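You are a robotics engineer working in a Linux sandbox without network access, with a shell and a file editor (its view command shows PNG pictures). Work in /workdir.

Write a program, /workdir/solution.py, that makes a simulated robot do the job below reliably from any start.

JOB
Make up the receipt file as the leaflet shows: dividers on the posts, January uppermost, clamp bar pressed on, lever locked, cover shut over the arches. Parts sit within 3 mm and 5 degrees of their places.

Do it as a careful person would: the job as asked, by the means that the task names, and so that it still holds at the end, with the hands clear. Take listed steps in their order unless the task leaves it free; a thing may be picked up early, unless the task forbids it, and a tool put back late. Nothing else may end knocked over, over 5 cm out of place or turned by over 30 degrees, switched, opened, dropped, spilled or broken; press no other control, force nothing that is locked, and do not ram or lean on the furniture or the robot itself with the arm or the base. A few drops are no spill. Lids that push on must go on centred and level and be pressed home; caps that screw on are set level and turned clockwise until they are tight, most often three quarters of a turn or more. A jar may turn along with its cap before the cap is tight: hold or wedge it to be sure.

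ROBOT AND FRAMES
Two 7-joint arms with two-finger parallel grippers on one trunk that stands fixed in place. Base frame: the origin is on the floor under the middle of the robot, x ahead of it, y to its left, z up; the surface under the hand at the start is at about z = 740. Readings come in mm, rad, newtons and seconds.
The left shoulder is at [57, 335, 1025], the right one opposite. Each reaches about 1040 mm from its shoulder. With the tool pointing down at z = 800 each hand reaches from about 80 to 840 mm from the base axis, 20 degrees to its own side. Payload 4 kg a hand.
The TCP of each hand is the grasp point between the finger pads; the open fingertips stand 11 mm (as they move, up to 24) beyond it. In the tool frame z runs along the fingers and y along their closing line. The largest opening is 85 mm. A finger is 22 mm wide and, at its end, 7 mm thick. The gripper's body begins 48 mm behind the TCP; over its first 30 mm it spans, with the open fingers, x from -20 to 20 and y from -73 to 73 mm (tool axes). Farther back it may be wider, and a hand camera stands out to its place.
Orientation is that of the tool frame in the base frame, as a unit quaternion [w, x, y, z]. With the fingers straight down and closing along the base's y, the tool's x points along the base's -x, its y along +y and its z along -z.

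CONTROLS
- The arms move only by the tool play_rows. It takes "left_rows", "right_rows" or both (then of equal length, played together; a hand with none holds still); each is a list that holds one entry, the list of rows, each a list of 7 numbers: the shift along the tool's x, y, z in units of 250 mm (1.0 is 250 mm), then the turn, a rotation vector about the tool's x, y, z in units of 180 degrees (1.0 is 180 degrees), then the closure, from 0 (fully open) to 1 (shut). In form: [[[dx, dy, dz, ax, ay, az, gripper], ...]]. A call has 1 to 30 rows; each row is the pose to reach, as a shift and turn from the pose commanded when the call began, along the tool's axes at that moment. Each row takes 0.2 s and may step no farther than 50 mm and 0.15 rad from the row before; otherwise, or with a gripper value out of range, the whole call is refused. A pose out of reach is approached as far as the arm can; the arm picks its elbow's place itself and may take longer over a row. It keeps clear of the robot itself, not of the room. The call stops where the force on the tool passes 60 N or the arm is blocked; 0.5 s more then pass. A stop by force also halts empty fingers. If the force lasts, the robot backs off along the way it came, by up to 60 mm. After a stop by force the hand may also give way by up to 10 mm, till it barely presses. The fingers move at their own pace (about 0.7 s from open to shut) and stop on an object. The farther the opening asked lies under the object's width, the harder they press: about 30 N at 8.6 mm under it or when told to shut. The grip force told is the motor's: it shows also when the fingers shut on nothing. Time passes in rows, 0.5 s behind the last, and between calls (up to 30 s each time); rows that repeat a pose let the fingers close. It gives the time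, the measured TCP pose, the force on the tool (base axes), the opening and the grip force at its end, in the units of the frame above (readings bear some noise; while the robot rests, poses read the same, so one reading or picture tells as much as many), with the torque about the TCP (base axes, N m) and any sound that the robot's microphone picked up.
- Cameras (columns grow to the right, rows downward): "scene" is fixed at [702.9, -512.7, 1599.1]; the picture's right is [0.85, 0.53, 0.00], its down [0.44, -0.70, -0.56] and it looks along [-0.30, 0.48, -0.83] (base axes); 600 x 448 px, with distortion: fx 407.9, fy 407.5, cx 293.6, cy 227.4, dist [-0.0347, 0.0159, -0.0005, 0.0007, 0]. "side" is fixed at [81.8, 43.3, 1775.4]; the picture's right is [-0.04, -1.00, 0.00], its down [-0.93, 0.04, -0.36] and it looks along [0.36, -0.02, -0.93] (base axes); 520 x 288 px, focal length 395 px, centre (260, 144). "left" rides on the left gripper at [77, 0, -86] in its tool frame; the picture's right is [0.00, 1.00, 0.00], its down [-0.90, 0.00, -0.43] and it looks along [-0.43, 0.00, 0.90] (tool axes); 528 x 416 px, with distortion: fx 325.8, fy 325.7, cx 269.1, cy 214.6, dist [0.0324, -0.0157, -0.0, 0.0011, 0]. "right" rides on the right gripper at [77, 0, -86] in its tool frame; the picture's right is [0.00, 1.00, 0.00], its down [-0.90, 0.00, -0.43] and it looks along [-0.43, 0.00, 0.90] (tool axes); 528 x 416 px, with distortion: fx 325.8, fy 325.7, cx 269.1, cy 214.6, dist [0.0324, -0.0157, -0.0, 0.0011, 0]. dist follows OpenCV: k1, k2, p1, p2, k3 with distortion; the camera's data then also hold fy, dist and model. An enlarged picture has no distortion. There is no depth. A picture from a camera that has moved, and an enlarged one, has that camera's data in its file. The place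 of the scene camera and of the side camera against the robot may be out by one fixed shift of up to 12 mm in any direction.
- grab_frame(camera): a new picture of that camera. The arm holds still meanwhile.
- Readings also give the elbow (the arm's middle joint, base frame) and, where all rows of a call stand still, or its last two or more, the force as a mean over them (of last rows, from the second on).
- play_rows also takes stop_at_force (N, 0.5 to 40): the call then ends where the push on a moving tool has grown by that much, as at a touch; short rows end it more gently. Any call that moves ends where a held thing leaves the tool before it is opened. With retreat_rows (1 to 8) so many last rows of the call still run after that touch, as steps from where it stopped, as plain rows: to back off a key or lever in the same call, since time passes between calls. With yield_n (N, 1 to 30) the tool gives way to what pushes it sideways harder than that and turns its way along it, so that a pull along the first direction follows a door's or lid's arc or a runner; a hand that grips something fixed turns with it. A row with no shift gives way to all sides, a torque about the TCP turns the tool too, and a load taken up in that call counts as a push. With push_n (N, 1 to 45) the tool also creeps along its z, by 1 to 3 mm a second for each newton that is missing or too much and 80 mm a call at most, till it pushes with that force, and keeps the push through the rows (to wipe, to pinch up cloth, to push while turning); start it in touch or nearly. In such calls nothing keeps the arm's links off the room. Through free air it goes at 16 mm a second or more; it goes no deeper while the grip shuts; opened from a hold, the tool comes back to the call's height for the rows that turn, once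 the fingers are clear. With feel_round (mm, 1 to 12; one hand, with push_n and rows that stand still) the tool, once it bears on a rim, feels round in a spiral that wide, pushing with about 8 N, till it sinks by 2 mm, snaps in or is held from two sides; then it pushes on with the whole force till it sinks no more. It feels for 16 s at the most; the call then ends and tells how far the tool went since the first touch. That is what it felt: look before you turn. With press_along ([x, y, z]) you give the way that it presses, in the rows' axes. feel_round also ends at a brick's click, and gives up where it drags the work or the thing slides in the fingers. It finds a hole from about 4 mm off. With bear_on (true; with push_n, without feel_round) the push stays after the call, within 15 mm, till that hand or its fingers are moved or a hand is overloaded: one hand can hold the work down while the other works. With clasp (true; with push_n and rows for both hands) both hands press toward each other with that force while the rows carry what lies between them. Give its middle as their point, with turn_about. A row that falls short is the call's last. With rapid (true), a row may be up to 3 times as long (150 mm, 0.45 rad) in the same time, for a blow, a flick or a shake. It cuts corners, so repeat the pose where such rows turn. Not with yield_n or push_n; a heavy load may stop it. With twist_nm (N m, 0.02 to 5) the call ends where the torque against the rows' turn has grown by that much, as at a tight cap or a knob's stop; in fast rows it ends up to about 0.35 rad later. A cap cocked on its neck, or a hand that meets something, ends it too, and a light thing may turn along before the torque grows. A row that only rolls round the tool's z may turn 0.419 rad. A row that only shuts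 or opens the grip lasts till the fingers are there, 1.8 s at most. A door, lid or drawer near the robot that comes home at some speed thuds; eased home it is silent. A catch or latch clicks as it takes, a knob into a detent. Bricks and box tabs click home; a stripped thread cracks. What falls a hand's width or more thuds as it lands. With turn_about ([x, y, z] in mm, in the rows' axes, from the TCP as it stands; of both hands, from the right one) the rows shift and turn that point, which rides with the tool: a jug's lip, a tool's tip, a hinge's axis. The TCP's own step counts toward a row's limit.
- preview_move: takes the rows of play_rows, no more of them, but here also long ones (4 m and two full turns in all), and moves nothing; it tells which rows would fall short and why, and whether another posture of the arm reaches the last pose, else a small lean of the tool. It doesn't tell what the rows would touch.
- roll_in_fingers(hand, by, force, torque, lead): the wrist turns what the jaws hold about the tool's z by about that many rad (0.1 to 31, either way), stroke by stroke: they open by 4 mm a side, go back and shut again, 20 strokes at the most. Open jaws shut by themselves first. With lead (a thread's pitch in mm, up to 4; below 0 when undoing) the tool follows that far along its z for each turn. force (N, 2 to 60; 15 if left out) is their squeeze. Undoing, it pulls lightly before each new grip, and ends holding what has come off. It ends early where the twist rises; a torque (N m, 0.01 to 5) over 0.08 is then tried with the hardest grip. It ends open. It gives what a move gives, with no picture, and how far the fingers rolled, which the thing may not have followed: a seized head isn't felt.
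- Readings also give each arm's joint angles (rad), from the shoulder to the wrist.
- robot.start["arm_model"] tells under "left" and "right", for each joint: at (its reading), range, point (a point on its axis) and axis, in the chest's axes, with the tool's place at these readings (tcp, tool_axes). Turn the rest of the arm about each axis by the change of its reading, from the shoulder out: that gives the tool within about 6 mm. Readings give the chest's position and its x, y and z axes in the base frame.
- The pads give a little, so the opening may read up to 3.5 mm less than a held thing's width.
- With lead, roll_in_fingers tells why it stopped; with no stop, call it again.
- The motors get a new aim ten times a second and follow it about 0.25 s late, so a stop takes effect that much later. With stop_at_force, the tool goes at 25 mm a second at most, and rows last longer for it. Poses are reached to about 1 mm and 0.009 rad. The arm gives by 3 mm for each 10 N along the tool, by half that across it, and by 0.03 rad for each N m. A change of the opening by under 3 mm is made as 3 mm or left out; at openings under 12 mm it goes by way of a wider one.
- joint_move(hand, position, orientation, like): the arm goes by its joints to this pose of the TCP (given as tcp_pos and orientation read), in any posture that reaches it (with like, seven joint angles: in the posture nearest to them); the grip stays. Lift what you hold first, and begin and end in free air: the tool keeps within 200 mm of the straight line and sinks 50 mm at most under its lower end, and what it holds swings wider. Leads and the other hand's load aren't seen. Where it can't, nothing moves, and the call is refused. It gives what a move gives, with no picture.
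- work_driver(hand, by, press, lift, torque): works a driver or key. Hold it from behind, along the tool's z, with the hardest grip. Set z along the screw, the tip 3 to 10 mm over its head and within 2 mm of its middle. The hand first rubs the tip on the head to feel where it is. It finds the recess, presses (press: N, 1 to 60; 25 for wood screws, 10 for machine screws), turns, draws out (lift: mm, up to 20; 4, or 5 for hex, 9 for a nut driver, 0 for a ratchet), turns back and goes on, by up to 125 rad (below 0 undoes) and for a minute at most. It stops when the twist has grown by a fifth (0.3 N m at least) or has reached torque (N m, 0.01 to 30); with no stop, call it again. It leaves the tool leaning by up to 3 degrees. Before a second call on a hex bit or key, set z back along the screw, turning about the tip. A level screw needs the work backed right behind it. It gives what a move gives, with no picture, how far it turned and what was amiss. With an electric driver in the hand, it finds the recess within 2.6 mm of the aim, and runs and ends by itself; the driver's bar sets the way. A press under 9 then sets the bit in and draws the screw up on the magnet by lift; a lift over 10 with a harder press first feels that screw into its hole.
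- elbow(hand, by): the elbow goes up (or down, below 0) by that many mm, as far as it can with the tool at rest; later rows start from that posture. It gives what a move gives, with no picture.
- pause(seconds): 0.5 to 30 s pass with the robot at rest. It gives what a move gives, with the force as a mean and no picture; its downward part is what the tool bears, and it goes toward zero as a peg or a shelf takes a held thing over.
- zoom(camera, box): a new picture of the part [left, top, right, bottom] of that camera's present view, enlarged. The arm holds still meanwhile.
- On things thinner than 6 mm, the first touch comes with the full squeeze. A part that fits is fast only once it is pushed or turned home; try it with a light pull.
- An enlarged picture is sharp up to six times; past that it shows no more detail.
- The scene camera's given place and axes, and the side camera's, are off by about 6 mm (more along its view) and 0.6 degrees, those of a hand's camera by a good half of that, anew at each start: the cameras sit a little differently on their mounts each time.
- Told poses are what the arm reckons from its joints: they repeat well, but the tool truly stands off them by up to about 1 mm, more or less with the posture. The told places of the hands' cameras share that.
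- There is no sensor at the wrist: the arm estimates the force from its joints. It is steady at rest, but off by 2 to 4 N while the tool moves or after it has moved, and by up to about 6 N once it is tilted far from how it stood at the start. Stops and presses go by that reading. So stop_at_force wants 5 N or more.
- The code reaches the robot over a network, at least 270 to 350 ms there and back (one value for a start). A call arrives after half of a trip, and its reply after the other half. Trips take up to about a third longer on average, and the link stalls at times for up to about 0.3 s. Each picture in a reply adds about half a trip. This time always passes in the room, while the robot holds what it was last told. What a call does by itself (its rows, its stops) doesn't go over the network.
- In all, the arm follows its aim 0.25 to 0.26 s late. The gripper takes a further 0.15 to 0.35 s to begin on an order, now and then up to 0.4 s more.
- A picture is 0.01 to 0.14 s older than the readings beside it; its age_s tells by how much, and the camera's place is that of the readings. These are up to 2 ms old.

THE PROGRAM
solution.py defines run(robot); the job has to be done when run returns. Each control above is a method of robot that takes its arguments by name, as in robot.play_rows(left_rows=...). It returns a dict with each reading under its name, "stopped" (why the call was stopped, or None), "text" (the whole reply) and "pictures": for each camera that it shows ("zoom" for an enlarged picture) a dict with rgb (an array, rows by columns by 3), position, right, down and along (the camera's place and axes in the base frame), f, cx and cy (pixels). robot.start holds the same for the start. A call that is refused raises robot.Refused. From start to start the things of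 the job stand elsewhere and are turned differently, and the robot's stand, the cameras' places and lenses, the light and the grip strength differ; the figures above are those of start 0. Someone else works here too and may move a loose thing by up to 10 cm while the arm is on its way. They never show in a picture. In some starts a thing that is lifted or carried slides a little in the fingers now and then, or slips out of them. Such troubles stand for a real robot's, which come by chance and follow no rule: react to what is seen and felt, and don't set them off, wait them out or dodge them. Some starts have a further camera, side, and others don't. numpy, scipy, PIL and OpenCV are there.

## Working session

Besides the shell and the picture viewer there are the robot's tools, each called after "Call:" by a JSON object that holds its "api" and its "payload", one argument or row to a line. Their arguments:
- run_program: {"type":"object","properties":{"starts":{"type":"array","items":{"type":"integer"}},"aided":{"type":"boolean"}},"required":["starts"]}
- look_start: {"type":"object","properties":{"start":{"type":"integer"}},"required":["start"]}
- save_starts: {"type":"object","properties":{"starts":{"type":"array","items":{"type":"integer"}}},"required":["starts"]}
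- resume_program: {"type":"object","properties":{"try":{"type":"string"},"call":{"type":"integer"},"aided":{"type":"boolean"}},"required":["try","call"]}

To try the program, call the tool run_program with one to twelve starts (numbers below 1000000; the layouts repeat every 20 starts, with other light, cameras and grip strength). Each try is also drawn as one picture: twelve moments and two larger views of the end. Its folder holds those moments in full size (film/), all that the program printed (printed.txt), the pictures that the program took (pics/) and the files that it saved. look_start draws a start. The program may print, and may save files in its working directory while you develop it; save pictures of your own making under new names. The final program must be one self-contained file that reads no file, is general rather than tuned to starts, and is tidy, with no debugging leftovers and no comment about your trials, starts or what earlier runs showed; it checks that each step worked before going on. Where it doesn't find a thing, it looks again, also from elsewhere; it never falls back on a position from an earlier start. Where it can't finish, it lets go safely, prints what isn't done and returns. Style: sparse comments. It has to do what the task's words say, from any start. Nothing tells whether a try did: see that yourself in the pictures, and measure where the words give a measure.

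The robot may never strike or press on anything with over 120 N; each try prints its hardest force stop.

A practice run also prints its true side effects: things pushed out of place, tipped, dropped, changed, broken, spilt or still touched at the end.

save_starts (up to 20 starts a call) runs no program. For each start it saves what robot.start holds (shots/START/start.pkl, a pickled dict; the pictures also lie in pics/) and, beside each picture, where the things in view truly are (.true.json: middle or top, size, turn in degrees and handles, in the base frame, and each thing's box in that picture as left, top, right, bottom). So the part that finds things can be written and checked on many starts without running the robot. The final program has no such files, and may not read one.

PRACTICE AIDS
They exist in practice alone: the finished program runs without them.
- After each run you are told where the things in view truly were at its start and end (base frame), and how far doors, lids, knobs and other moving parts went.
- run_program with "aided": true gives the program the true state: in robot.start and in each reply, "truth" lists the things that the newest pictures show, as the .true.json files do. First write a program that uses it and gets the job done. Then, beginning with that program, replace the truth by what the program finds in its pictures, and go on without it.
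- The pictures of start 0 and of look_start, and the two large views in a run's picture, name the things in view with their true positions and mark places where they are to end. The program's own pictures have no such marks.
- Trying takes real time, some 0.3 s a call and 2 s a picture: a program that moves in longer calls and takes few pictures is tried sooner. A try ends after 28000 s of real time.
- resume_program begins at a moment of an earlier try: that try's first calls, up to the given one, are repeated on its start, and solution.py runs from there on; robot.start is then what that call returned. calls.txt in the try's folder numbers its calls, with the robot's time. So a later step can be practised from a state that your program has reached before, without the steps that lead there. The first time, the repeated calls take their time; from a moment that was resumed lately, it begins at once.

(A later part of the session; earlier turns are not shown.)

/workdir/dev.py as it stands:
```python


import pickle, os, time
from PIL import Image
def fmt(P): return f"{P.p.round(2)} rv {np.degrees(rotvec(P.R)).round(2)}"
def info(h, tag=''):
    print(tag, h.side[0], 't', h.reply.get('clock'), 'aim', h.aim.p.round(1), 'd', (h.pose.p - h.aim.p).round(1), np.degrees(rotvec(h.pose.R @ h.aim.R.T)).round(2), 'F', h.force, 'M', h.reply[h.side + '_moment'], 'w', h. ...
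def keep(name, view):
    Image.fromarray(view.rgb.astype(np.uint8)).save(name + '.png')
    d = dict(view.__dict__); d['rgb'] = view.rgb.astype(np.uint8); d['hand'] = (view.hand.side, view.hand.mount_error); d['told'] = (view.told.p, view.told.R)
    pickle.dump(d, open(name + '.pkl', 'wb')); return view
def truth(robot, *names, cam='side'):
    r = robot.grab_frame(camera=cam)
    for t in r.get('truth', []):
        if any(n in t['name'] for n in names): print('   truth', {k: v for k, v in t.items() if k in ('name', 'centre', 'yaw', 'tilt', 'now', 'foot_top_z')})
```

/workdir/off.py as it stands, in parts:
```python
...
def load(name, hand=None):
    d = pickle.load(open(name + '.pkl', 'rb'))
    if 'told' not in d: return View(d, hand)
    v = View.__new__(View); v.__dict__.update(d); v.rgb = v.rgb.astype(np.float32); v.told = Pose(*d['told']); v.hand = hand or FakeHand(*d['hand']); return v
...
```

```bash
cd /workdir; ls; cat build.sh; cat src/a_base.py
```

```text
an1.py
an2.py
an3.py
build.sh
cal1.py
cal2.py
cal3.py
d1.py
d2.py
d3.py
d4.py
d5.py
dev.py
e1.py
e2.py
e3.py
e4.py
e5.py
kin.py
lib.py
mk.sh
mont.py
off.py
ortho.py
pics
runs
shots
solution.py
src
start0
swiv.py
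t1.py
tmp
#!/bin/bash
cat src/*.py ${1:+dev.py} "$@" > solution.py
"""Make up the receipt file: dividers on the posts, clamp bar, lever, cover.

Lengths are in mm. The file's frame has its origin between the posts on the inside of the back board,
x across the file (away from the robot), y toward the front board and z up.
"""
import cv2
import numpy as np
from scipy.ndimage import gaussian_filter1d
from scipy.optimize import least_squares
from scipy.spatial.transform import Rotation
from scipy.stats import siegelslopes

X, Y, Z = np.eye(3)
CAMERA_AT, CAMERA_TILT = np.array([77.0, 0.0, -86.0]), 25.5
FULL_OPENING, FINGERTIP = 85.0, 23.5
PAD_FLANK = np.array([11.0, 46.5, -9.5])

FILE_Z = 750.0
FILE_HALF, FILE_ENDS, HINGES = 92.4, (-226.2, 408.2), (56.0, 127.0)
BOARD = (-102.0, 268.0, -248.0, 432.0)
FINGER_HOLE = np.array([-57.8, 90.7, 0.0])
POST_X, POST_TOP, PLATE, RACK_TOP = 40.0, 48.6, 2.0, 146.0
SHEET_HALF, SHEET_MARGIN, SHEET_LENGTH = 74.0, 11.0, 210.0

# June first, so that January lies uppermost; hues in degrees
DIVIDERS = {"purple": 272, "blue": 210, "green": 128, "pink": 338, "orange": 24, "yellow": 50}

LEFT_POSTURE = (-0.33, 0.7, -1.2, 1.8, 0.6, 0.9, 0.4)
RIGHT_POSTURE = (-0.15, 1.0, -1.1, 1.6, 0.5, 0.7, 0.8)


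class Failed(Exception):
    pass


# ---------------------------------------------------------------- geometry

def unit(v):
    v = np.asarray(v, float)
    return v / np.linalg.norm(v, axis=-1, keepdims=True)


def turn(axis, degrees):
    return Rotation.from_rotvec(unit(axis) * np.radians(degrees)).as_matrix()


def rotvec(R):
    return Rotation.from_matrix(R).as_rotvec()


class Pose:
    def __init__(self, p=(0, 0, 0), R=np.eye(3)):
        self.p, self.R = np.array(p, float), np.array(R, float)

    def __matmul__(self, other):
        if isinstance(other, Pose):
            return Pose(self @ other.p, self.R @ other.R)
        return np.asarray(other, float) @ self.R.T + self.p

    def __add__(self, shift):
        return Pose(self.p + shift, self.R)

    def inv(self):
        return Pose(-self.R.T @ self.p, self.R.T)

    def ahead(self, distance):
        return self + distance * self.R[:, 2]

    def yaw(self):
        return np.degrees(np.arctan2(self.R[1, 0], self.R[0, 0]))


def tool_axes(along, camera_side):
    z = unit(along)
    x = unit(camera_side - z * (z @ camera_side))
    return np.column_stack([x, np.cross(z, x), z])


def view_pose(eye, along, camera_side):
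    """The tool pose that puts the hand's camera at eye, looking along the given direction."""
    R = tool_axes(along, np.asarray(camera_side, float)) @ turn(Y, CAMERA_TILT)
    return Pose(eye - R @ CAMERA_AT, R)


# ---------------------------------------------------------------- arms

class Kinematics:
    def __init__(self, start, side):
        model = start["arm_model"][side]
        chest = Pose(start["chest position"], np.transpose(start["chest axes"]))
        self.zero, self.limits = np.array(model["at"]), np.array(model["range"])
        self.points, self.axes = chest @ model["point"], unit(model["axis"]) @ chest.R.T
        self.tool = chest @ Pose(model["tcp"], Rotation.from_matrix(np.transpose(model["tool_axes"])).as_matrix())

    def forward(self, q):
        link, points, axes = Pose(), [], []
        turns = Rotation.from_rotvec(self.axes * (q - self.zero)[:, None]).as_matrix()
        for point, axis, R in zip(self.points, self.axes, turns):
            points.append(link @ point)
            axes.append(link.R @ axis)
            link = link @ Pose(point - R @ point, R)
        return link @ self.tool, np.array(points), np.array(axes)

    def solve(self, goal, seed):
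        """Joint angles for a pose, near the seed and away from the joints' ends."""
        seed = np.array(seed, float)
        low, high = self.limits.T
        q = seed.copy()
        for step in range(45):
            tool, points, axes = self.forward(q)
            error = np.r_[(goal.p - tool.p) / 300, rotvec(goal.R @ tool.R.T)]
            J = np.r_[np.cross(axes, tool.p - points).T / 300, axes.T]
            inverse = J.T @ np.linalg.inv(J @ J.T + 1e-3 * np.eye(6))
            change = inverse @ error
            if step < 30:
                wish = 0.3 * (np.exp((low - q) / 0.3) - np.exp((q - high) / 0.3)) + 0.05 * (seed - q)
                change += (np.eye(7) - inverse @ J) @ wish
            q = np.clip(q + change / max(1, np.abs(change).max() / 0.4), low + 0.03, high - 0.03)
        return q


class Hand:
    """One arm with its gripper and camera; `aim` is the commanded pose and `pose` the measured one."""

    def __init__(self, robot, side):
        self.robot, self.side = robot, side
        self.kinematics = Kinematics(robot.start, side)
        self.mount_error = np.zeros(6)
        self.read(robot.start)
        self.aim, self.opening = self.pose, FULL_OPENING

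    def read(self, reply):
        w, x, y, z = reply[self.side + "_orientation"]
        self.pose = Pose(reply[self.side + "_tcp_pos"], Rotation.from_quat([x, y, z, w]).as_matrix())
        self.force = np.array(reply[self.side + "_force"])
        self.width = reply[self.side + "_width"]
        self.joints = np.array(reply[self.side + "_joint angles"])
        self.reply = reply

    def play(self, poses, **options):
        """Runs through the poses, one a row; tells whether the call was stopped."""
        for first in range(0, len(poses), 30):
            part = poses[first:first + 30]
            steps = [self.aim.inv() @ pose for pose in part]
            closure = 1 - self.opening / FULL_OPENING
            rows = [[*map(float, s.p / 250), *map(float, rotvec(s.R) / np.pi), closure] for s in steps]
            self.read(self.robot.play_rows(**{self.side + "_rows": [rows]}, **options))
            self.aim = part[-1]
            off = self.aim.inv() @ self.pose
            fell_short = np.linalg.norm(off.p) > 4 + 0.5 * np.linalg.norm(self.force) or np.linalg.norm(rotvec(off.R)) > 0.06
            if self.reply["stopped"] or fell_short:
                self.aim = self.pose
                return True
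        return False

    def move(self, *goals, step=40.0, step_turn=0.13, **options):
        poses, last = [], self.aim
        for goal in goals:
            swing = rotvec(last.R.T @ goal.R)
            n = int(max(np.linalg.norm(goal.p - last.p) / step, np.linalg.norm(swing) / step_turn)) + 1
            poses += [Pose(last.p + (goal.p - last.p) * k, last.R @ Rotation.from_rotvec(swing * k).as_matrix())
                      for k in np.arange(1, n + 1) / n]
            last = goal
        return self.play(poses + [last], **options)

    def settle(self, goal, points=((0, 0, 0),), within=0.5, tries=4):
        """Corrects the pose until the given points of the tool's frame are measured at their goal."""
        for _ in range(tries):
            if np.linalg.norm(self.pose @ points - goal @ points, axis=1).max() < within:
                break
            self.aim = self.pose
            self.move(goal, step=15)

    def jump(self, goal, posture):
        x, y, z, w = Rotation.from_matrix(goal.R).as_quat().tolist()
        like = self.kinematics.solve(goal, posture).tolist()
        self.read(self.robot.joint_move(hand=self.side, position=goal.p.tolist(), orientation=[w, x, y, z], like=like))
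        self.aim = self.pose if self.reply["stopped"] else goal

    def grip(self, opening):
        self.opening = float(opening)
        self.play([self.aim] * 3)

    def look(self):
        return View(self.robot.grab_frame(camera=self.side)["pictures"][self.side], self)

    def zoom(self, view, point, times):
        """An enlarged picture around a point; the hand stands as it did for the given view."""
        size = np.array(view.rgb.shape[1::-1])
        half = size / times / 2
        middle = np.clip(view.project(point), half, size - half)
        box = np.r_[middle - half, middle + half].round().astype(int).tolist()
        return View(self.robot.zoom(camera=self.side, box=box)["pictures"]["zoom"], self)


# ---------------------------------------------------------------- pictures

class View:
    """A picture from a hand's camera, with the camera's place corrected by the hand's mount error."""

    def __init__(self, picture, hand):
        self.rgb, self.hand = np.asarray(picture["rgb"], np.float32), hand
        self.told = Pose(picture["position"], np.column_stack([picture[k] for k in ("right", "down", "along")]))
        self.focal = np.array([picture["f"], picture.get("fy", picture["f"])])
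        self.centre = np.array([picture["cx"], picture["cy"]])
        self.distortion = np.array(picture.get("dist", np.zeros(5)), float)

    @property
    def tool(self):
        return self.told @ Pose(CAMERA_AT, turn(Y, -CAMERA_TILT) @ turn(Z, 90)).inv()

    @property
    def camera(self):
        error = self.hand.mount_error
        return self.told @ Pose(error[:3], Rotation.from_rotvec(np.radians(error[3:])).as_matrix())

    def project(self, points):
        local = self.camera.inv() @ points
        depth = np.maximum(local[..., 2], 1e-3)
        x, y = np.clip(local[..., 0] / depth, -1.2, 1.2), np.clip(local[..., 1] / depth, -1.2, 1.2)
        k1, k2, p1, p2, k3 = self.distortion
        r2 = x * x + y * y
        radial = 1 + r2 * (k1 + r2 * (k2 + r2 * k3))
        u = x * radial + 2 * p1 * x * y + p2 * (r2 + 2 * x * x)
        v = y * radial + 2 * p2 * x * y + p1 * (r2 + 2 * y * y)
        return np.stack([u, v], -1) * self.focal + self.centre

    def sample(self, points):
        """Colours seen at the points; NaN outside the picture."""
        at = (self.project(points) - 0.5).astype(np.float32).reshape(len(points), -1, 2)
        colours = cv2.remap(self.rgb, at[..., 0], at[..., 1], cv2.INTER_LINEAR, borderValue=(np.nan,) * 3)
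        return colours.reshape(np.shape(points))

    def sight(self, points):
        """Directions toward the points in the camera's own axes, which no later correction changes."""
        return unit(self.camera.inv() @ points)

    def hit(self, sights, plane):
        """Where lines of sight meet the plane z = 0 of a frame, in that frame."""
        camera = plane.inv() @ self.camera
        rays = sights @ camera.R.T
        return camera.p - rays * (camera.p[2] / rays[..., 2:])

    def pixel(self, point):
        return np.linalg.norm(point - self.camera.p) / self.focal[0]


def chroma(colours):
    return colours / (colours.sum(-1, keepdims=True) + 10)


def warmth(colours):
    c = chroma(colours)
    return c[..., 0] - c[..., 2]


def grid(frame, xs, ys):
    return frame @ np.stack(np.broadcast_arrays(xs[None, :], ys[:, None], 0.0), -1)


def profiles(view, frame, points, normal, reach):
    """Colours along the normal through each point of a frame's plane, in steps of half a pixel."""
    step = view.pixel(frame @ points.mean(0)) / 2
    t = np.arange(-reach - 9 * step, reach + 9 * step, step)
    sideways = np.linspace(-1.5, 1.5, 5)[:, None] * np.cross(Z, normal)
    return t, view.sample(frame @ (points[:, None, None] + t[:, None, None] * normal + sideways)).mean(2)


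def peaks(t, strength, choice=None):
    """Index and refined place of the highest value in each row, away from the row's ends."""
    strength = np.nan_to_num(strength)
    rows = np.arange(len(strength))
    k = np.nan_to_num(strength if choice is None else choice)[:, 8:-8].argmax(1) + 8
    before, at, after = (strength[rows, k + d] for d in (-1, 0, 1))
    shift = np.clip(0.5 * (before - after) / np.minimum(before - 2 * at + after, -1e-9), -1.5, 1.5)
    return rows, k, t[k] + shift * (t[1] - t[0])


class Edge:
    """Points seen on a straight edge that lies at a known offset along a normal in some frame."""

    def __init__(self, view, frame, points, normal, found, good):
        self.view, self.normal, self.offset = view, normal, points[0] @ normal
        self.sights = view.sight(frame @ (points + found[:, None] * normal))[good]

    def misses(self, frame):
        return self.view.hit(self.sights, frame) @ self.normal - self.offset


def line(a, b, spacing):
    a, b = np.array([*a, 0.0]), np.array([*b, 0.0])
    return np.linspace(a, b, int(np.linalg.norm(b - a) / spacing) + 1)


def moved(frame, change):
    return Pose(frame.p + change[:3], turn(Z, change[3]) @ frame.R)
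```

```bash
cd /workdir; cat src/b_see.py; cat dev.py off.py
```

```text
def spot_file(views):
    """Rough place of the file: the best match of its outline on the wooden board in a plan view."""
    cell = 4.0
    xs, ys = np.arange(120, 880, cell), np.arange(-640, 640, cell)
    seen = np.array([warmth(view.sample(grid(Pose([0, 0, FILE_Z]), xs, ys))) for view in views])
    wood = np.nan_to_num(np.clip((seen - 0.09) / 0.06, -1, 1)).sum(0) / np.maximum(np.isfinite(seen).sum(0), 1)
    best = (-np.inf, None)
    us, vs = np.arange(-170, 340, cell), np.arange(-300, 490, cell)
    for yaw in np.arange(-10, 10.1, 2):
        x, y, _ = np.moveaxis(grid(Pose(R=turn(Z, -yaw)), us, vs), -1, 0)

        def within(x0, x1, y0, y1, margin=0):
            return (x > x0 - margin) & (x < x1 + margin) & (y > y0 - margin) & (y < y1 + margin)

        pattern = 2.0 * within(*BOARD) - within(*BOARD, margin=25)
        pattern[within(-FILE_HALF, FILE_HALF, *FILE_ENDS)] = -1
        pattern[within(110, 400, -20, 500)] = 0
        score = cv2.matchTemplate(wood.astype(np.float32), pattern.astype(np.float32), cv2.TM_CCORR) / np.abs(pattern).sum()
        row, column = np.unravel_index(score.argmax(), score.shape)
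        if score[row, column] > best[0]:
            best = score[row, column], Pose([xs[column] - us[0], ys[row] - vs[0], FILE_Z], turn(Z, yaw))
    return best[1] if best[0] > 0.3 else None


def file_edges(view, frame, reach):
    """The cover's outline against the wood, where the view has the cover's side of it."""
    (y0, y1), half = FILE_ENDS, FILE_HALF
    edges = []
    for points, normal in ((line((-half, y0 + 8), (-half, y1 - 8), 5), -X), (line((half, y0 + 8), (half, y1 - 8), 5), X),
                           (line((8 - half, y0), (half - 8, y0), 4), -Y), (line((8 - half, y1), (half - 8, y1), 4), Y)):
        points = points[np.isfinite(view.sample(frame @ points)[:, 0])]
        if len(points) < 6 or (frame.inv() @ view.camera.p - points[0]) @ normal > 0:
            continue
        t, colours = profiles(view, frame, points, normal, reach)
        warm = warmth(colours)
        rows, k, found = peaks(t, gaussian_filter1d(warm, 2, axis=1, order=1))
        inner, outer = warm[rows, k - 7], warm[rows, k + 7]
        good = (outer - inner > 0.12) & (outer - inner < 0.42) & (np.abs(inner + 0.05) < 0.13) & (colours[rows, k - 7].sum(1) > 90)
        if good.sum() >= 6:
            edges.append(Edge(view, frame, points, normal, found, good))
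    return edges


class FingerHole:
    """The hole in the spine, through which the wood shows."""

    def __init__(self, view, frame):
        steps = np.arange(-24, 24.1, 0.5)
        points = grid(frame + frame.R @ FINGER_HOLE, steps, steps)
        warm = np.nan_to_num(warmth(view.sample(points)))
        wood = np.clip((warm - np.median(warm) - 0.08) / 0.1, 0, 1)
        self.found = 250 < wood.sum() / 4 < 620
        self.view, self.sight = view, view.sight(np.tensordot(wood, points) / max(wood.sum(), 1))

    def misses(self, frame):
        return np.full(10, (self.view.hit(self.sight, frame) - FINGER_HOLE)[1])


def fit_frame(frame, edges, spread):
    """Shifts and turns a frame onto edges; spread is how far it may be out in x, y, z and yaw."""
    def misses(change):
        return np.concatenate([edge.misses(moved(frame, change)) for edge in edges] + [change / spread])

    return moved(frame, least_squares(misses, np.zeros(4), loss="cauchy", f_scale=0.4).x)


class Pad:
    """The grey flank of an open finger's pad, which the hand's camera always has in sight."""

    def __init__(self, view, side):
        self.view = view
        self.frame = view.tool @ Pose(PAD_FLANK * [1, side, 1], np.column_stack([side * Y, Z, side * X]))
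        cell = 0.25
        xs, ys = np.arange(-18, 18.1, cell), np.arange(-36, 36.1, cell)
        light = cv2.GaussianBlur(np.log(np.nan_to_num(view.sample(grid(self.frame, xs, ys))).sum(-1) + 20), (0, 0), 1.5)
        along, across = np.clip(np.gradient(light), -0.08, 0.08).astype(np.float32)
        sides, tip = np.zeros((2, 151, 23), np.float32)
        sides[:, 0], sides[:110, -1], tip[-1] = 1, -1, 1
        score = cv2.matchTemplate(across, sides, cv2.TM_CCORR) + cv2.matchTemplate(np.abs(along), 3 * tip, cv2.TM_CCORR)
        row, column = np.unravel_index(score.argmax(), score.shape)
        self.sight = view.sight(self.frame @ [xs[column + 11], ys[row + 75], 0])

    def misses(self):
        return self.view.hit(self.sight, self.frame)[:2]


def calibrate(frame, views, hands):
    """Fits the file's place together with the mount errors of the hands' cameras."""
    spread = np.tile([4, 4, 4, 0.35, 0.35, 0.35], len(hands))
    pads = [Pad(view, side) for view in views for side in (-1, 1)]

    def place(values):
        for hand, error in zip(hands, values[3:].reshape(-1, 6)):
            hand.mount_error = error
        return moved(frame, np.insert(values[:3], 2, 0))

    def misses(values):
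        trial = place(values)
        return np.concatenate([edge.misses(trial) * 3 / len(edge.sights) ** 0.5 for edge in edges]
                              + [pad.misses() for pad in pads] + [values[3:] / spread])

    for reach in (9.0, 4.0, 2.0):
        edges = [edge for view in views for edge in file_edges(view, frame, reach)]
        if len(edges) < 6:
            return None
        guess = np.r_[np.zeros(3), np.ravel([hand.mount_error for hand in hands])]
        frame = place(least_squares(misses, guess, loss="soft_l1", f_scale=0.5, x_scale="jac").x)
    return frame if np.median(np.abs(np.concatenate([edge.misses(frame) for edge in edges]))) < 0.6 else None


def follow_file(view, frame):
    """The file's place after a small shift, or None where it is not there."""
    for reach in (8.0, 2.5):
        edges, hole = file_edges(view, frame, reach), FingerHole(view, frame)
        if not hole.found or sum(abs(edge.normal[0]) * len(edge.sights) for edge in edges) < 30:
            return None
        frame = fit_frame(frame, edges + [hole], np.array([50, 50, 0.01, 20]))
    return frame if np.median(np.abs(np.concatenate([edge.misses(frame) for edge in edges]))) < 0.6 else None


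def hue_match(colours, name):
    """True where a colour is that of the named divider."""
    h, s, v = np.moveaxis(cv2.cvtColor(np.nan_to_num(colours).reshape(1, -1, 3) / 255, cv2.COLOR_RGB2HSV)[0], -1, 0)
    off = np.abs((h[:, None] - np.array(list(DIVIDERS.values())) + 180) % 360 - 180)
    least = 0.66 if name in ("orange", "yellow") else 0.3
    match = (off.argmin(1) == list(DIVIDERS).index(name)) & (off.min(1) < 28) & (s > least) & (v > 0.1)
    return match.reshape(colours.shape[:-1])


def fit_sheet(view, frame, name, reach=9.0):
    """The pose of a divider (origin between its holes, on its face) from its punched end."""
    inside = view.sample(grid(frame, np.linspace(-55, 55, 20), np.linspace(-30, -10, 6)))
    own = hue_match(inside, name)
    if own.mean() < 0.5:
        return None
    colour = np.median(chroma(inside[own]), axis=0)
    half, margin = SHEET_HALF, SHEET_MARGIN
    for reach in (reach, 2.0):
        edges = []
        for points, normal in ((line((4 - half, margin), (half - 4, margin), 2.5), Y),
                               (line((-half, -50), (-half, margin - 4), 2.5), -X), (line((half, -50), (half, margin - 4), 2.5), X)):
            t, colours = profiles(view, frame, points, normal, reach)
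            unlike = np.linalg.norm(chroma(colours) - colour, axis=-1)
            rise = gaussian_filter1d(unlike, 2, axis=1, order=1)
            rows, k, found = peaks(t, rise, rise * (np.roll(unlike, 6, axis=1) < 0.05))
            good = (unlike[rows, k - 7] < 0.05) & (unlike[rows, k + 7] - unlike[rows, k - 7] > 0.05)
            if good.sum() < 6:
                return None
            edges.append(Edge(view, frame, points, normal, found, good))
        frame = fit_frame(frame, edges, np.array([50, 50, 10, 20]))
    return frame if all(np.median(np.abs(edge.misses(frame))) < 0.5 for edge in edges) else None


def find_divider(view, rack, name):
    """A divider that stands in the rack: a frame at the punched end of its top edge, y along that edge."""
    top = rack + RACK_TOP * Z
    xs, ys = np.arange(40, 330, 0.4), np.arange(-40, 520, 1.0)
    mask = hue_match(view.sample(grid(top, xs, ys)), name).astype(np.uint8)
    mask = cv2.morphologyEx(cv2.morphologyEx(mask, cv2.MORPH_CLOSE, np.ones((7, 1))), cv2.MORPH_OPEN, np.ones((5, 2)))
    count, labels, stats, _ = cv2.connectedComponentsWithStats(mask)
    if count < 2 or stats[1:, cv2.CC_STAT_HEIGHT].max() < 90:
        return None
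    rows, columns = np.nonzero(labels == 1 + stats[1:, cv2.CC_STAT_HEIGHT].argmax())
    end = rows.max()
    # seen from above, the top edge is the side of the outline that lies away from the camera
    side = np.sign(xs[columns[rows > end - 20]].mean() - (top.inv() @ view.camera.p)[0])
    upper = np.arange(end - 3, max(end - 140, rows.min()), -2)
    outline = np.array([side * (side * xs[columns[rows == row]]).max() for row in upper])
    slope, x = siegelslopes(outline - 0.6 * side, ys[upper] - ys[end])
    return top @ Pose([x, ys[end], 0], turn(Z, -np.degrees(np.arctan(slope))))


import pickle, os, time
from PIL import Image
def fmt(P): return f"{P.p.round(2)} rv {np.degrees(rotvec(P.R)).round(2)}"
def info(h, tag=''):
    print(tag, h.side[0], 't', h.reply.get('clock'), 'aim', h.aim.p.round(1), 'd', (h.pose.p - h.aim.p).round(1), np.degrees(rotvec(h.pose.R @ h.aim.R.T)).round(2), 'F', h.force, 'M', h.reply[h.side + '_moment'], 'w', h.width, (h.reply['stopped'] or '')[:60], *[l for l in h.reply['text'].split('\n') if 'sound' in l or 'heard' in l])
def keep(name, view):
    Image.fromarray(view.rgb.astype(np.uint8)).save(name + '.png')
    d = dict(view.__dict__); d['rgb'] = view.rgb.astype(np.uint8); d['hand'] = (view.hand.side, view.hand.mount_error); d['told'] = (view.told.p, view.told.R)
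    pickle.dump(d, open(name + '.pkl', 'wb')); return view
def truth(robot, *names, cam='side'):
    r = robot.grab_frame(camera=cam)
    for t in r.get('truth', []):
        if any(n in t['name'] for n in names): print('   truth', {k: v for k, v in t.items() if k in ('name', 'centre', 'yaw', 'tilt', 'now', 'foot_top_z')})
import glob, pickle
for _f in sorted(glob.glob('/workdir/src/*.py')): exec(compile(open(_f).read(), _f, 'exec'))
exec(open('/workdir/dev.py').read())
class FakeHand:
    def __init__(s, side, e=None): s.side = side; s.mount_error = np.zeros(6) if e is None else e
def load(name, hand=None):
    d = pickle.load(open(name + '.pkl', 'rb'))
    if 'told' not in d: return View(d, hand)
    v = View.__new__(View); v.__dict__.update(d); v.rgb = v.rgb.astype(np.float32); v.told = Pose(*d['told']); v.hand = hand or FakeHand(*d['hand']); return v
def plan(view, frame, xr, yr, res=4, g=10, gain=1.3):
    im = np.nan_to_num(view.sample(grid(frame, np.arange(*xr, 1 / res), np.arange(yr[1], yr[0], -1 / res))))
    im = (255 * (im / 255) ** (1 / gain)).astype(np.uint8).copy()
    if g:
        ov = im.copy()
        for a in np.arange(np.ceil(xr[0] / g) * g, xr[1], g):
            x = int(round((a - xr[0]) * res)); cv2.line(ov, (x, 0), (x, im.shape[0]), (0, 255, 255), 1); cv2.putText(im, str(int(a)), (x + 2, 10), 0, 0.35, (255, 255, 0))
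        for a in np.arange(np.ceil(yr[0] / g) * g, yr[1], g):
            y = int(round((yr[1] - a) * res)); cv2.line(ov, (0, y), (im.shape[1], y), (0, 255, 255), 1); cv2.putText(im, str(int(a)), (2, y - 2), 0, 0.35, (255, 255, 0))
        im = cv2.addWeighted(im, 0.8, ov, 0.2, 0)
    return im
np.set_printoptions(suppress=True, linewidth=200)

def tool_of(v):
    a=np.radians(25.5)
    return v.told@Pose(CAMERA_AT,np.column_stack([Y,[-np.cos(a),0,-np.sin(a)],[-np.sin(a),0,np.cos(a)]])).inv()
import json
```

```bash
cd /workdir; cat d4.py; cat d3.py; cat d5.py
```

```text
SLOTS = ['orange', 'purple', 'green', 'yellow', 'blue', 'pink']
def run(robot):
    L, R = Hand(robot, 'left'), Hand(robot, 'right')
    views = [keep('start_' + h.side, View(robot.start['pictures'][h.side], h)) for h in (L, R)]
    F = spot_file(views)
    R.jump(F @ view_pose([40, -170, 420], -Z, Y), RIGHT_POSTURE); views.append(keep('r_over', R.look()))
    L.jump(F @ view_pose([20, 240, 420], -Z, -Y), LEFT_POSTURE); views.append(keep('l_over', L.look()))
    L.move(F @ view_pose([-20, -10, 400], -Z, -Y)); v = keep('l_top', L.look()); views.append(v)
    R.move(F @ view_pose([186, 150, 380], [0, 0.35, -1], Y)); rv = keep('r_rack', R.look()); views.append(rv)
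    F = rack = calibrate(F, views, [L, R]); print(fmt(F), L.mount_error.round(2), R.mount_error.round(2))
    truth(robot, 'filing board')
    a = np.radians(20)
    grip = Pose([0, -202, 6], tool_axes([0, np.cos(a), -np.sin(a)], Z))
    for level, name in enumerate(DIVIDERS):
        k = SLOTS.index(name)
        D = rack @ Pose([129 + 22 * k, 393 - 30 * k, RACK_TOP])
        G = D @ grip
        R.opening = 12
        R.move(Pose([*R.aim.p[:2], max(R.aim.p[2], G.p[2] + 40)], R.aim.R), G.ahead(-45) + 40 * Z); info(R, name)
        w = keep(name + '_look', R.look())
        keep(name + '_lookz', R.zoom(w, D @ [0, -110, 0], 1.6))
        truth(robot, name, cam='right')
        R.move(G.ahead(-45)); R.settle(G.ahead(-45), within=0.8)
        R.move(G, step=12, stop_at_force=6); info(R)
        R.grip(0); info(R, 'shut')
        hold = R.pose.inv() @ D @ Pose([-0.5, -11, -74], turn(Y, -90))
        R.move(G + 40 * Z, step=15); info(R, 'lifted')
        def at(x, y, z): return F @ Pose([x, y, z], turn(X, -15)) @ hold.inv()
        stage = at(0, -35, POST_TOP + 12)
        out = rack @ Pose([(rack.inv() @ G.p)[0], -229, 207], grip.R)
        R.move(G + [0, -100, 60], out, stage + 30 * Z, stage); info(R, 'stage'); print(R.joints)
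        if R.width < 0.5: print('LOST'); truth(robot, 'divider'); return
        v = keep(name + '_stagef', L.look())
        F2 = follow_file(v, F); print('file', F2 and fmt(F2)); F = F2 or F
        for tag, goal in (('stage', (0, -0.4, POST_TOP + 5)), ('hover', (0, -0.4, POST_TOP + 5))):
            z = keep(f'{name}_{tag}', L.zoom(v, F @ [0, -25, POST_TOP], 3))
            S = fit_sheet(z, R.pose @ hold, name); print(tag, 'pred', fmt(F.inv() @ R.pose @ hold), 'seen', S and fmt(F.inv() @ S))
            if S is None: truth(robot, 'divider'); return
            hold = R.pose.inv() @ S
            holes = hold @ [[-40, 0, 0], [40, 0, 0]]
            if tag == 'stage': R.move(at(*goal), step=15)
            R.settle(at(*goal), holes)
        R.move(at(0, -0.4, POST_TOP - 6), at(0, 0, 8.5 + level), step=5, stop_at_force=5); info(R, 'down')
        if level < 2: truth(robot, name)
        R.grip(12)
        if level < 2:
            truth(robot, name); R.move(R.aim.ahead(-20), step=15); truth(robot, name); R.move(R.aim.ahead(-35), step=15)
        else: R.move(R.aim.ahead(-55), step=15)
        info(R, 'away')
        z = keep(name + '_done', L.zoom(v, F @ [0, -25, 0], 2.5))
        S = fit_sheet(z, F + (PLATE + 1 + level) * Z, name); print('lies', S and fmt(F.inv() @ S))
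        truth(robot, name)

def run(robot):
    L, R = Hand(robot, 'left'), Hand(robot, 'right')
    F = Pose([382, -22, 750])
    TIP = np.array([0, -42.6, 11])
    R.jump(F @ view_pose([40, -170, 420], -Z, Y), RIGHT_POSTURE); info(R)
    R.grip(0)
    hold = F @ Pose([0, -150, 23], tool_axes(-Z, Y))
    R.move(hold + 100 * Z, hold + 8 * Z); R.move(hold + -5 * Z, step=3, stop_at_force=6); info(R)
    R.play([R.aim] * 3, push_n=20, bear_on=True); info(R, 'bear')
    def finger(tip, tilt, up=0):
        T = turn(X, -tilt) @ tool_axes(-Z, X)
        return F @ Pose(np.array(tip) - T @ (TIP - up * Z), T)
    def tip(): return (F.inv() @ L.pose @ TIP).round(2)
    x = 0
    L.jump(finger([x, 415, 200], 5), (-0.9, 0.7, -1.2, 1.8, 0.6, 1.2, 0.0)); info(L); print(L.joints)
    L.move(finger([x, 413, 5], 5)); info(L)
    L.move(finger([x, 413, -6], 5), step=2, stop_at_force=5); info(L, 'touch'); print(tip())
    z = tip()[2]
    L.move(finger([x, 400, z], 5), step=2, stop_at_force=8); info(L, 'edge'); print(tip())
    y = tip()[1]
    keep('a0', L.look())
    radius = y - 127 - 1.5
    def arc(a):
        tilt = np.interp(a, [0, 1, 25, 60, 101], [5, 5, 30, 20, -5])
        up = np.interp(a, [0, 25, 45, 101], [1, 1, 14, 14])
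        slack = np.interp(a, [0, 25, 45], [0, 0, 1.5])
        return finger([x, 127 + (radius + slack) * np.cos(np.radians(a)), z + 1 + (radius + slack) * np.sin(np.radians(a))], tilt, up)
    L.move(arc(0)); info(L, 'push'); print(tip())
    for i, (a0, a1) in enumerate([(0, 3), (3, 12), (12, 25), (25, 45), (45, 75), (75, 101)]):
        L.play([arc(a) for a in np.linspace(a0, a1, 12)[1:]]); info(L, f'lift {a1}'); print(tip(), L.joints)
        truth(robot, 'front board', 'spine', 'filing board'); keep(f'a{i+1}', L.look())
    L.move(L.aim + 8 * Y, L.aim + 8 * Y + 50 * Z); info(L)
    truth(robot, 'front board', 'spine', 'filing board')
    R.move(R.aim + 60 * Z); info(R)
    L.move(L.aim + 150 * Y); keep('a7', L.look())
    truth(robot, 'front board', 'spine', 'filing board')

import json
SLOTS = ['orange', 'purple', 'green', 'yellow', 'blue', 'pink']
def run(robot):
    L, R = Hand(robot, 'left'), Hand(robot, 'right')
    views = [keep('start_' + h.side, View(robot.start['pictures'][h.side], h)) for h in (L, R)]
    F = spot_file(views)
    R.jump(F @ view_pose([40, -170, 420], -Z, Y), RIGHT_POSTURE); views.append(keep('r_over', R.look()))
    L.jump(F @ view_pose([20, 240, 420], -Z, -Y), LEFT_POSTURE); views.append(keep('l_over', L.look()))
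    L.move(F @ view_pose([-20, -10, 400], -Z, -Y)); v = keep('l_top', L.look()); views.append(v)
    R.move(F @ view_pose([186, 150, 380], [0, 0.35, -1], Y)); rv = keep('r_rack', R.look()); views.append(rv)
    F = rack = calibrate(F, views, [L, R]); print(fmt(F), L.mount_error.round(2), R.mount_error.round(2))
    T = {}
    for c in ('side', 'scene'):
        try: T.update({t['name']: t for t in robot.grab_frame(camera=c)['truth']})
        except robot.Refused: pass
        if 'clamp bar' in T: break
    a = np.radians(20)
    grip = Pose([0, -202, 6], tool_axes([0, np.cos(a), -np.sin(a)], Z))
    for name in ('purple', 'yellow', 'orange'):
        k = SLOTS.index(name)
        D = rack @ Pose([129 + 22 * k, 393 - 30 * k, RACK_TOP])
        R.opening = 12
        R.move((D @ grip).ahead(-45) + 40 * Z)
        w = keep(name + '_look', R.look())
        keep(name + '_lookz', R.zoom(w, D @ [0, -100, 0], 1.8))
    T.update({t['name']: t for t in robot.grab_frame(camera='right')['truth']})
    json.dump(T, open('truth.json', 'w'))
    b = np.array(T['clamp bar']['centre'])
    R.opening = 85
    R.move(R.aim + 40 * Z, F @ view_pose([150, -100, 400], -Z, Y)); keep('bar_over', R.look())
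    keep('bar_l', L.zoom(v, b, 3))
    if b[1] < F.p[1] + 50:
        R.move(view_pose(b + [0, 0, 230], -Z, Y)); w = keep('bar_topf', R.look()); keep('bar_top', R.zoom(w, b, 2))
        R.move(view_pose(b + [-90, -90, 200], [90, 90, -200], Y)); w = R.look(); keep('bar_obl', R.zoom(w, b, 2))
    pickle.dump((F.p, F.R, L.mount_error, R.mount_error), open('cal.pk', 'wb'))
```

```bash
cd /workdir; cat mont.py; python3 mont.py tmp/m.png 3 runs/014_start21/r_rack.png runs/014_start21/purple_look.png runs/014_start21/purple_lookz.png runs/014_start24/r_rack.png runs/014_start24/yellow_look.png runs/014_start24/orange_lookz.png; cat runs/014_start21/truth.json | python3 -c "
import json,sys
T=json.load(sys.stdin)
for k,v in T.items(): print(k, {a:b for a,b in v.items() if a not in ('name','box')})"
```

```text
import sys
from PIL import Image
out, cols, *fs = sys.argv[1:]
sc=1.0
if ':' in cols: cols,sc=cols.split(':'); sc=float(sc)
cols=int(cols)
ims=[Image.open(f).convert('RGB') for f in fs]
ims=[i.resize((int(i.width*sc),int(i.height*sc)),Image.LANCZOS) for i in ims]
w=max(i.width for i in ims);h=max(i.height for i in ims)
W=Image.new('RGB',(w*cols,h*((len(ims)+cols-1)//cols)))
for k,i in enumerate(ims): W.paste(i,((k%cols)*w,(k//cols)*h))
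W.save(out)
purple divider {'centre': [535.0, 180.0, 822.0], 'size': [222.0, 148.0, 1.0], 'yaw': -90.0, 'tilt': 91, 'foot_top_z': [748.0, 896.0]}
blue divider {'centre': [601.0, 90.0, 822.0], 'size': [222.0, 148.0, 1.0], 'yaw': -90.0, 'tilt': 91, 'foot_top_z': [748.0, 896.0]}
green divider {'centre': [557.0, 150.0, 822.0], 'size': [222.0, 148.0, 1.0], 'yaw': -90.0, 'tilt': 91, 'foot_top_z': [748.0, 896.0]}
pink divider {'centre': [623.0, 60.0, 822.0], 'size': [222.0, 148.0, 1.0], 'yaw': -90.0, 'tilt': 91, 'foot_top_z': [748.0, 896.0]}
orange divider {'centre': [513.0, 210.0, 822.0], 'size': [222.0, 148.0, 1.0], 'yaw': -90.0, 'tilt': 91, 'foot_top_z': [748.0, 896.0]}
yellow divider {'centre': [579.0, 120.0, 822.0], 'size': [222.0, 148.0, 1.0], 'yaw': -90.0, 'tilt': 91, 'foot_top_z': [748.0, 896.0]}
clamp bar {'centre': [583.0, -220.0, 756.0], 'size': [15.0, 118.0, 16.0], 'yaw': -36.0, 'tilt': 0, 'foot_top_z': [748.0, 764.0]}
receipt file lever {'centre': [383.0, -56.0, 812.0], 'handles': [[365.0, -64.0, 857.0]], 'moves': 'turns', 'axis': [0.0, 1.0, 0.0], 'pivot': [401.0, -57.0, 766.0], 'now': 68.0, 'shut_open': [0.0, 68.0]}
receipt file arches {'centre': [382.0, -27.0, 787.0], 'moves': 'turns', 'axis': [-1.0, 0.0, 0.0], 'pivot': [382.0, -29.0, 754.0], 'now': 24.0, 'shut_open': [0.0, 25.0]}
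filing board {'centre': [465.0, 20.0, 758.0], 'size': [680.0, 370.0, 36.0], 'yaw': -90.0, 'tilt': 0, 'foot_top_z': [740.0, 776.0]}
receipt file spine {'centre': [386.0, 20.0, 749.0], 'handles': [[293.0, 20.0, 749.0]], 'moves': 'turns', 'axis': [1.0, 0.0, 0.0], 'pivot': [382.0, -16.0, 749.0], 'now': 0.0, 'shut_open': [90.0, 0.0]}
receipt file {'centre': [382.0, -157.0, 774.0], 'size': [281.0, 185.0, 53.0], 'yaw': -90.0, 'tilt': 0, 'foot_top_z': [748.0, 801.0]}
receipt file lower eyelet spring {'centre': [380.0, 94.0, 750.0], 'moves': 'slides', 'axis': [-1.0, 0.0, 0.0], 'now': -0.0, 'shut_open': [0.0, 2.0]}
receipt file front board {'centre': [382.0, 198.0, 749.0], 'handles': [[382.0, 333.0, 749.0]], 'moves': 'turns', 'axis': [1.0, 0.0, 0.0], 'pivot': [382.0, 55.0, 749.0], 'now': -0.0, 'shut_open': [101.0, 0.0]}
receipt file leaflet {'centre': [771.0, -262.0, 873.0], 'size': [420.0, 193.0, 265.0], 'yaw': -92.0, 'tilt': 0, 'foot_top_z': [740.0, 1005.0]}
```

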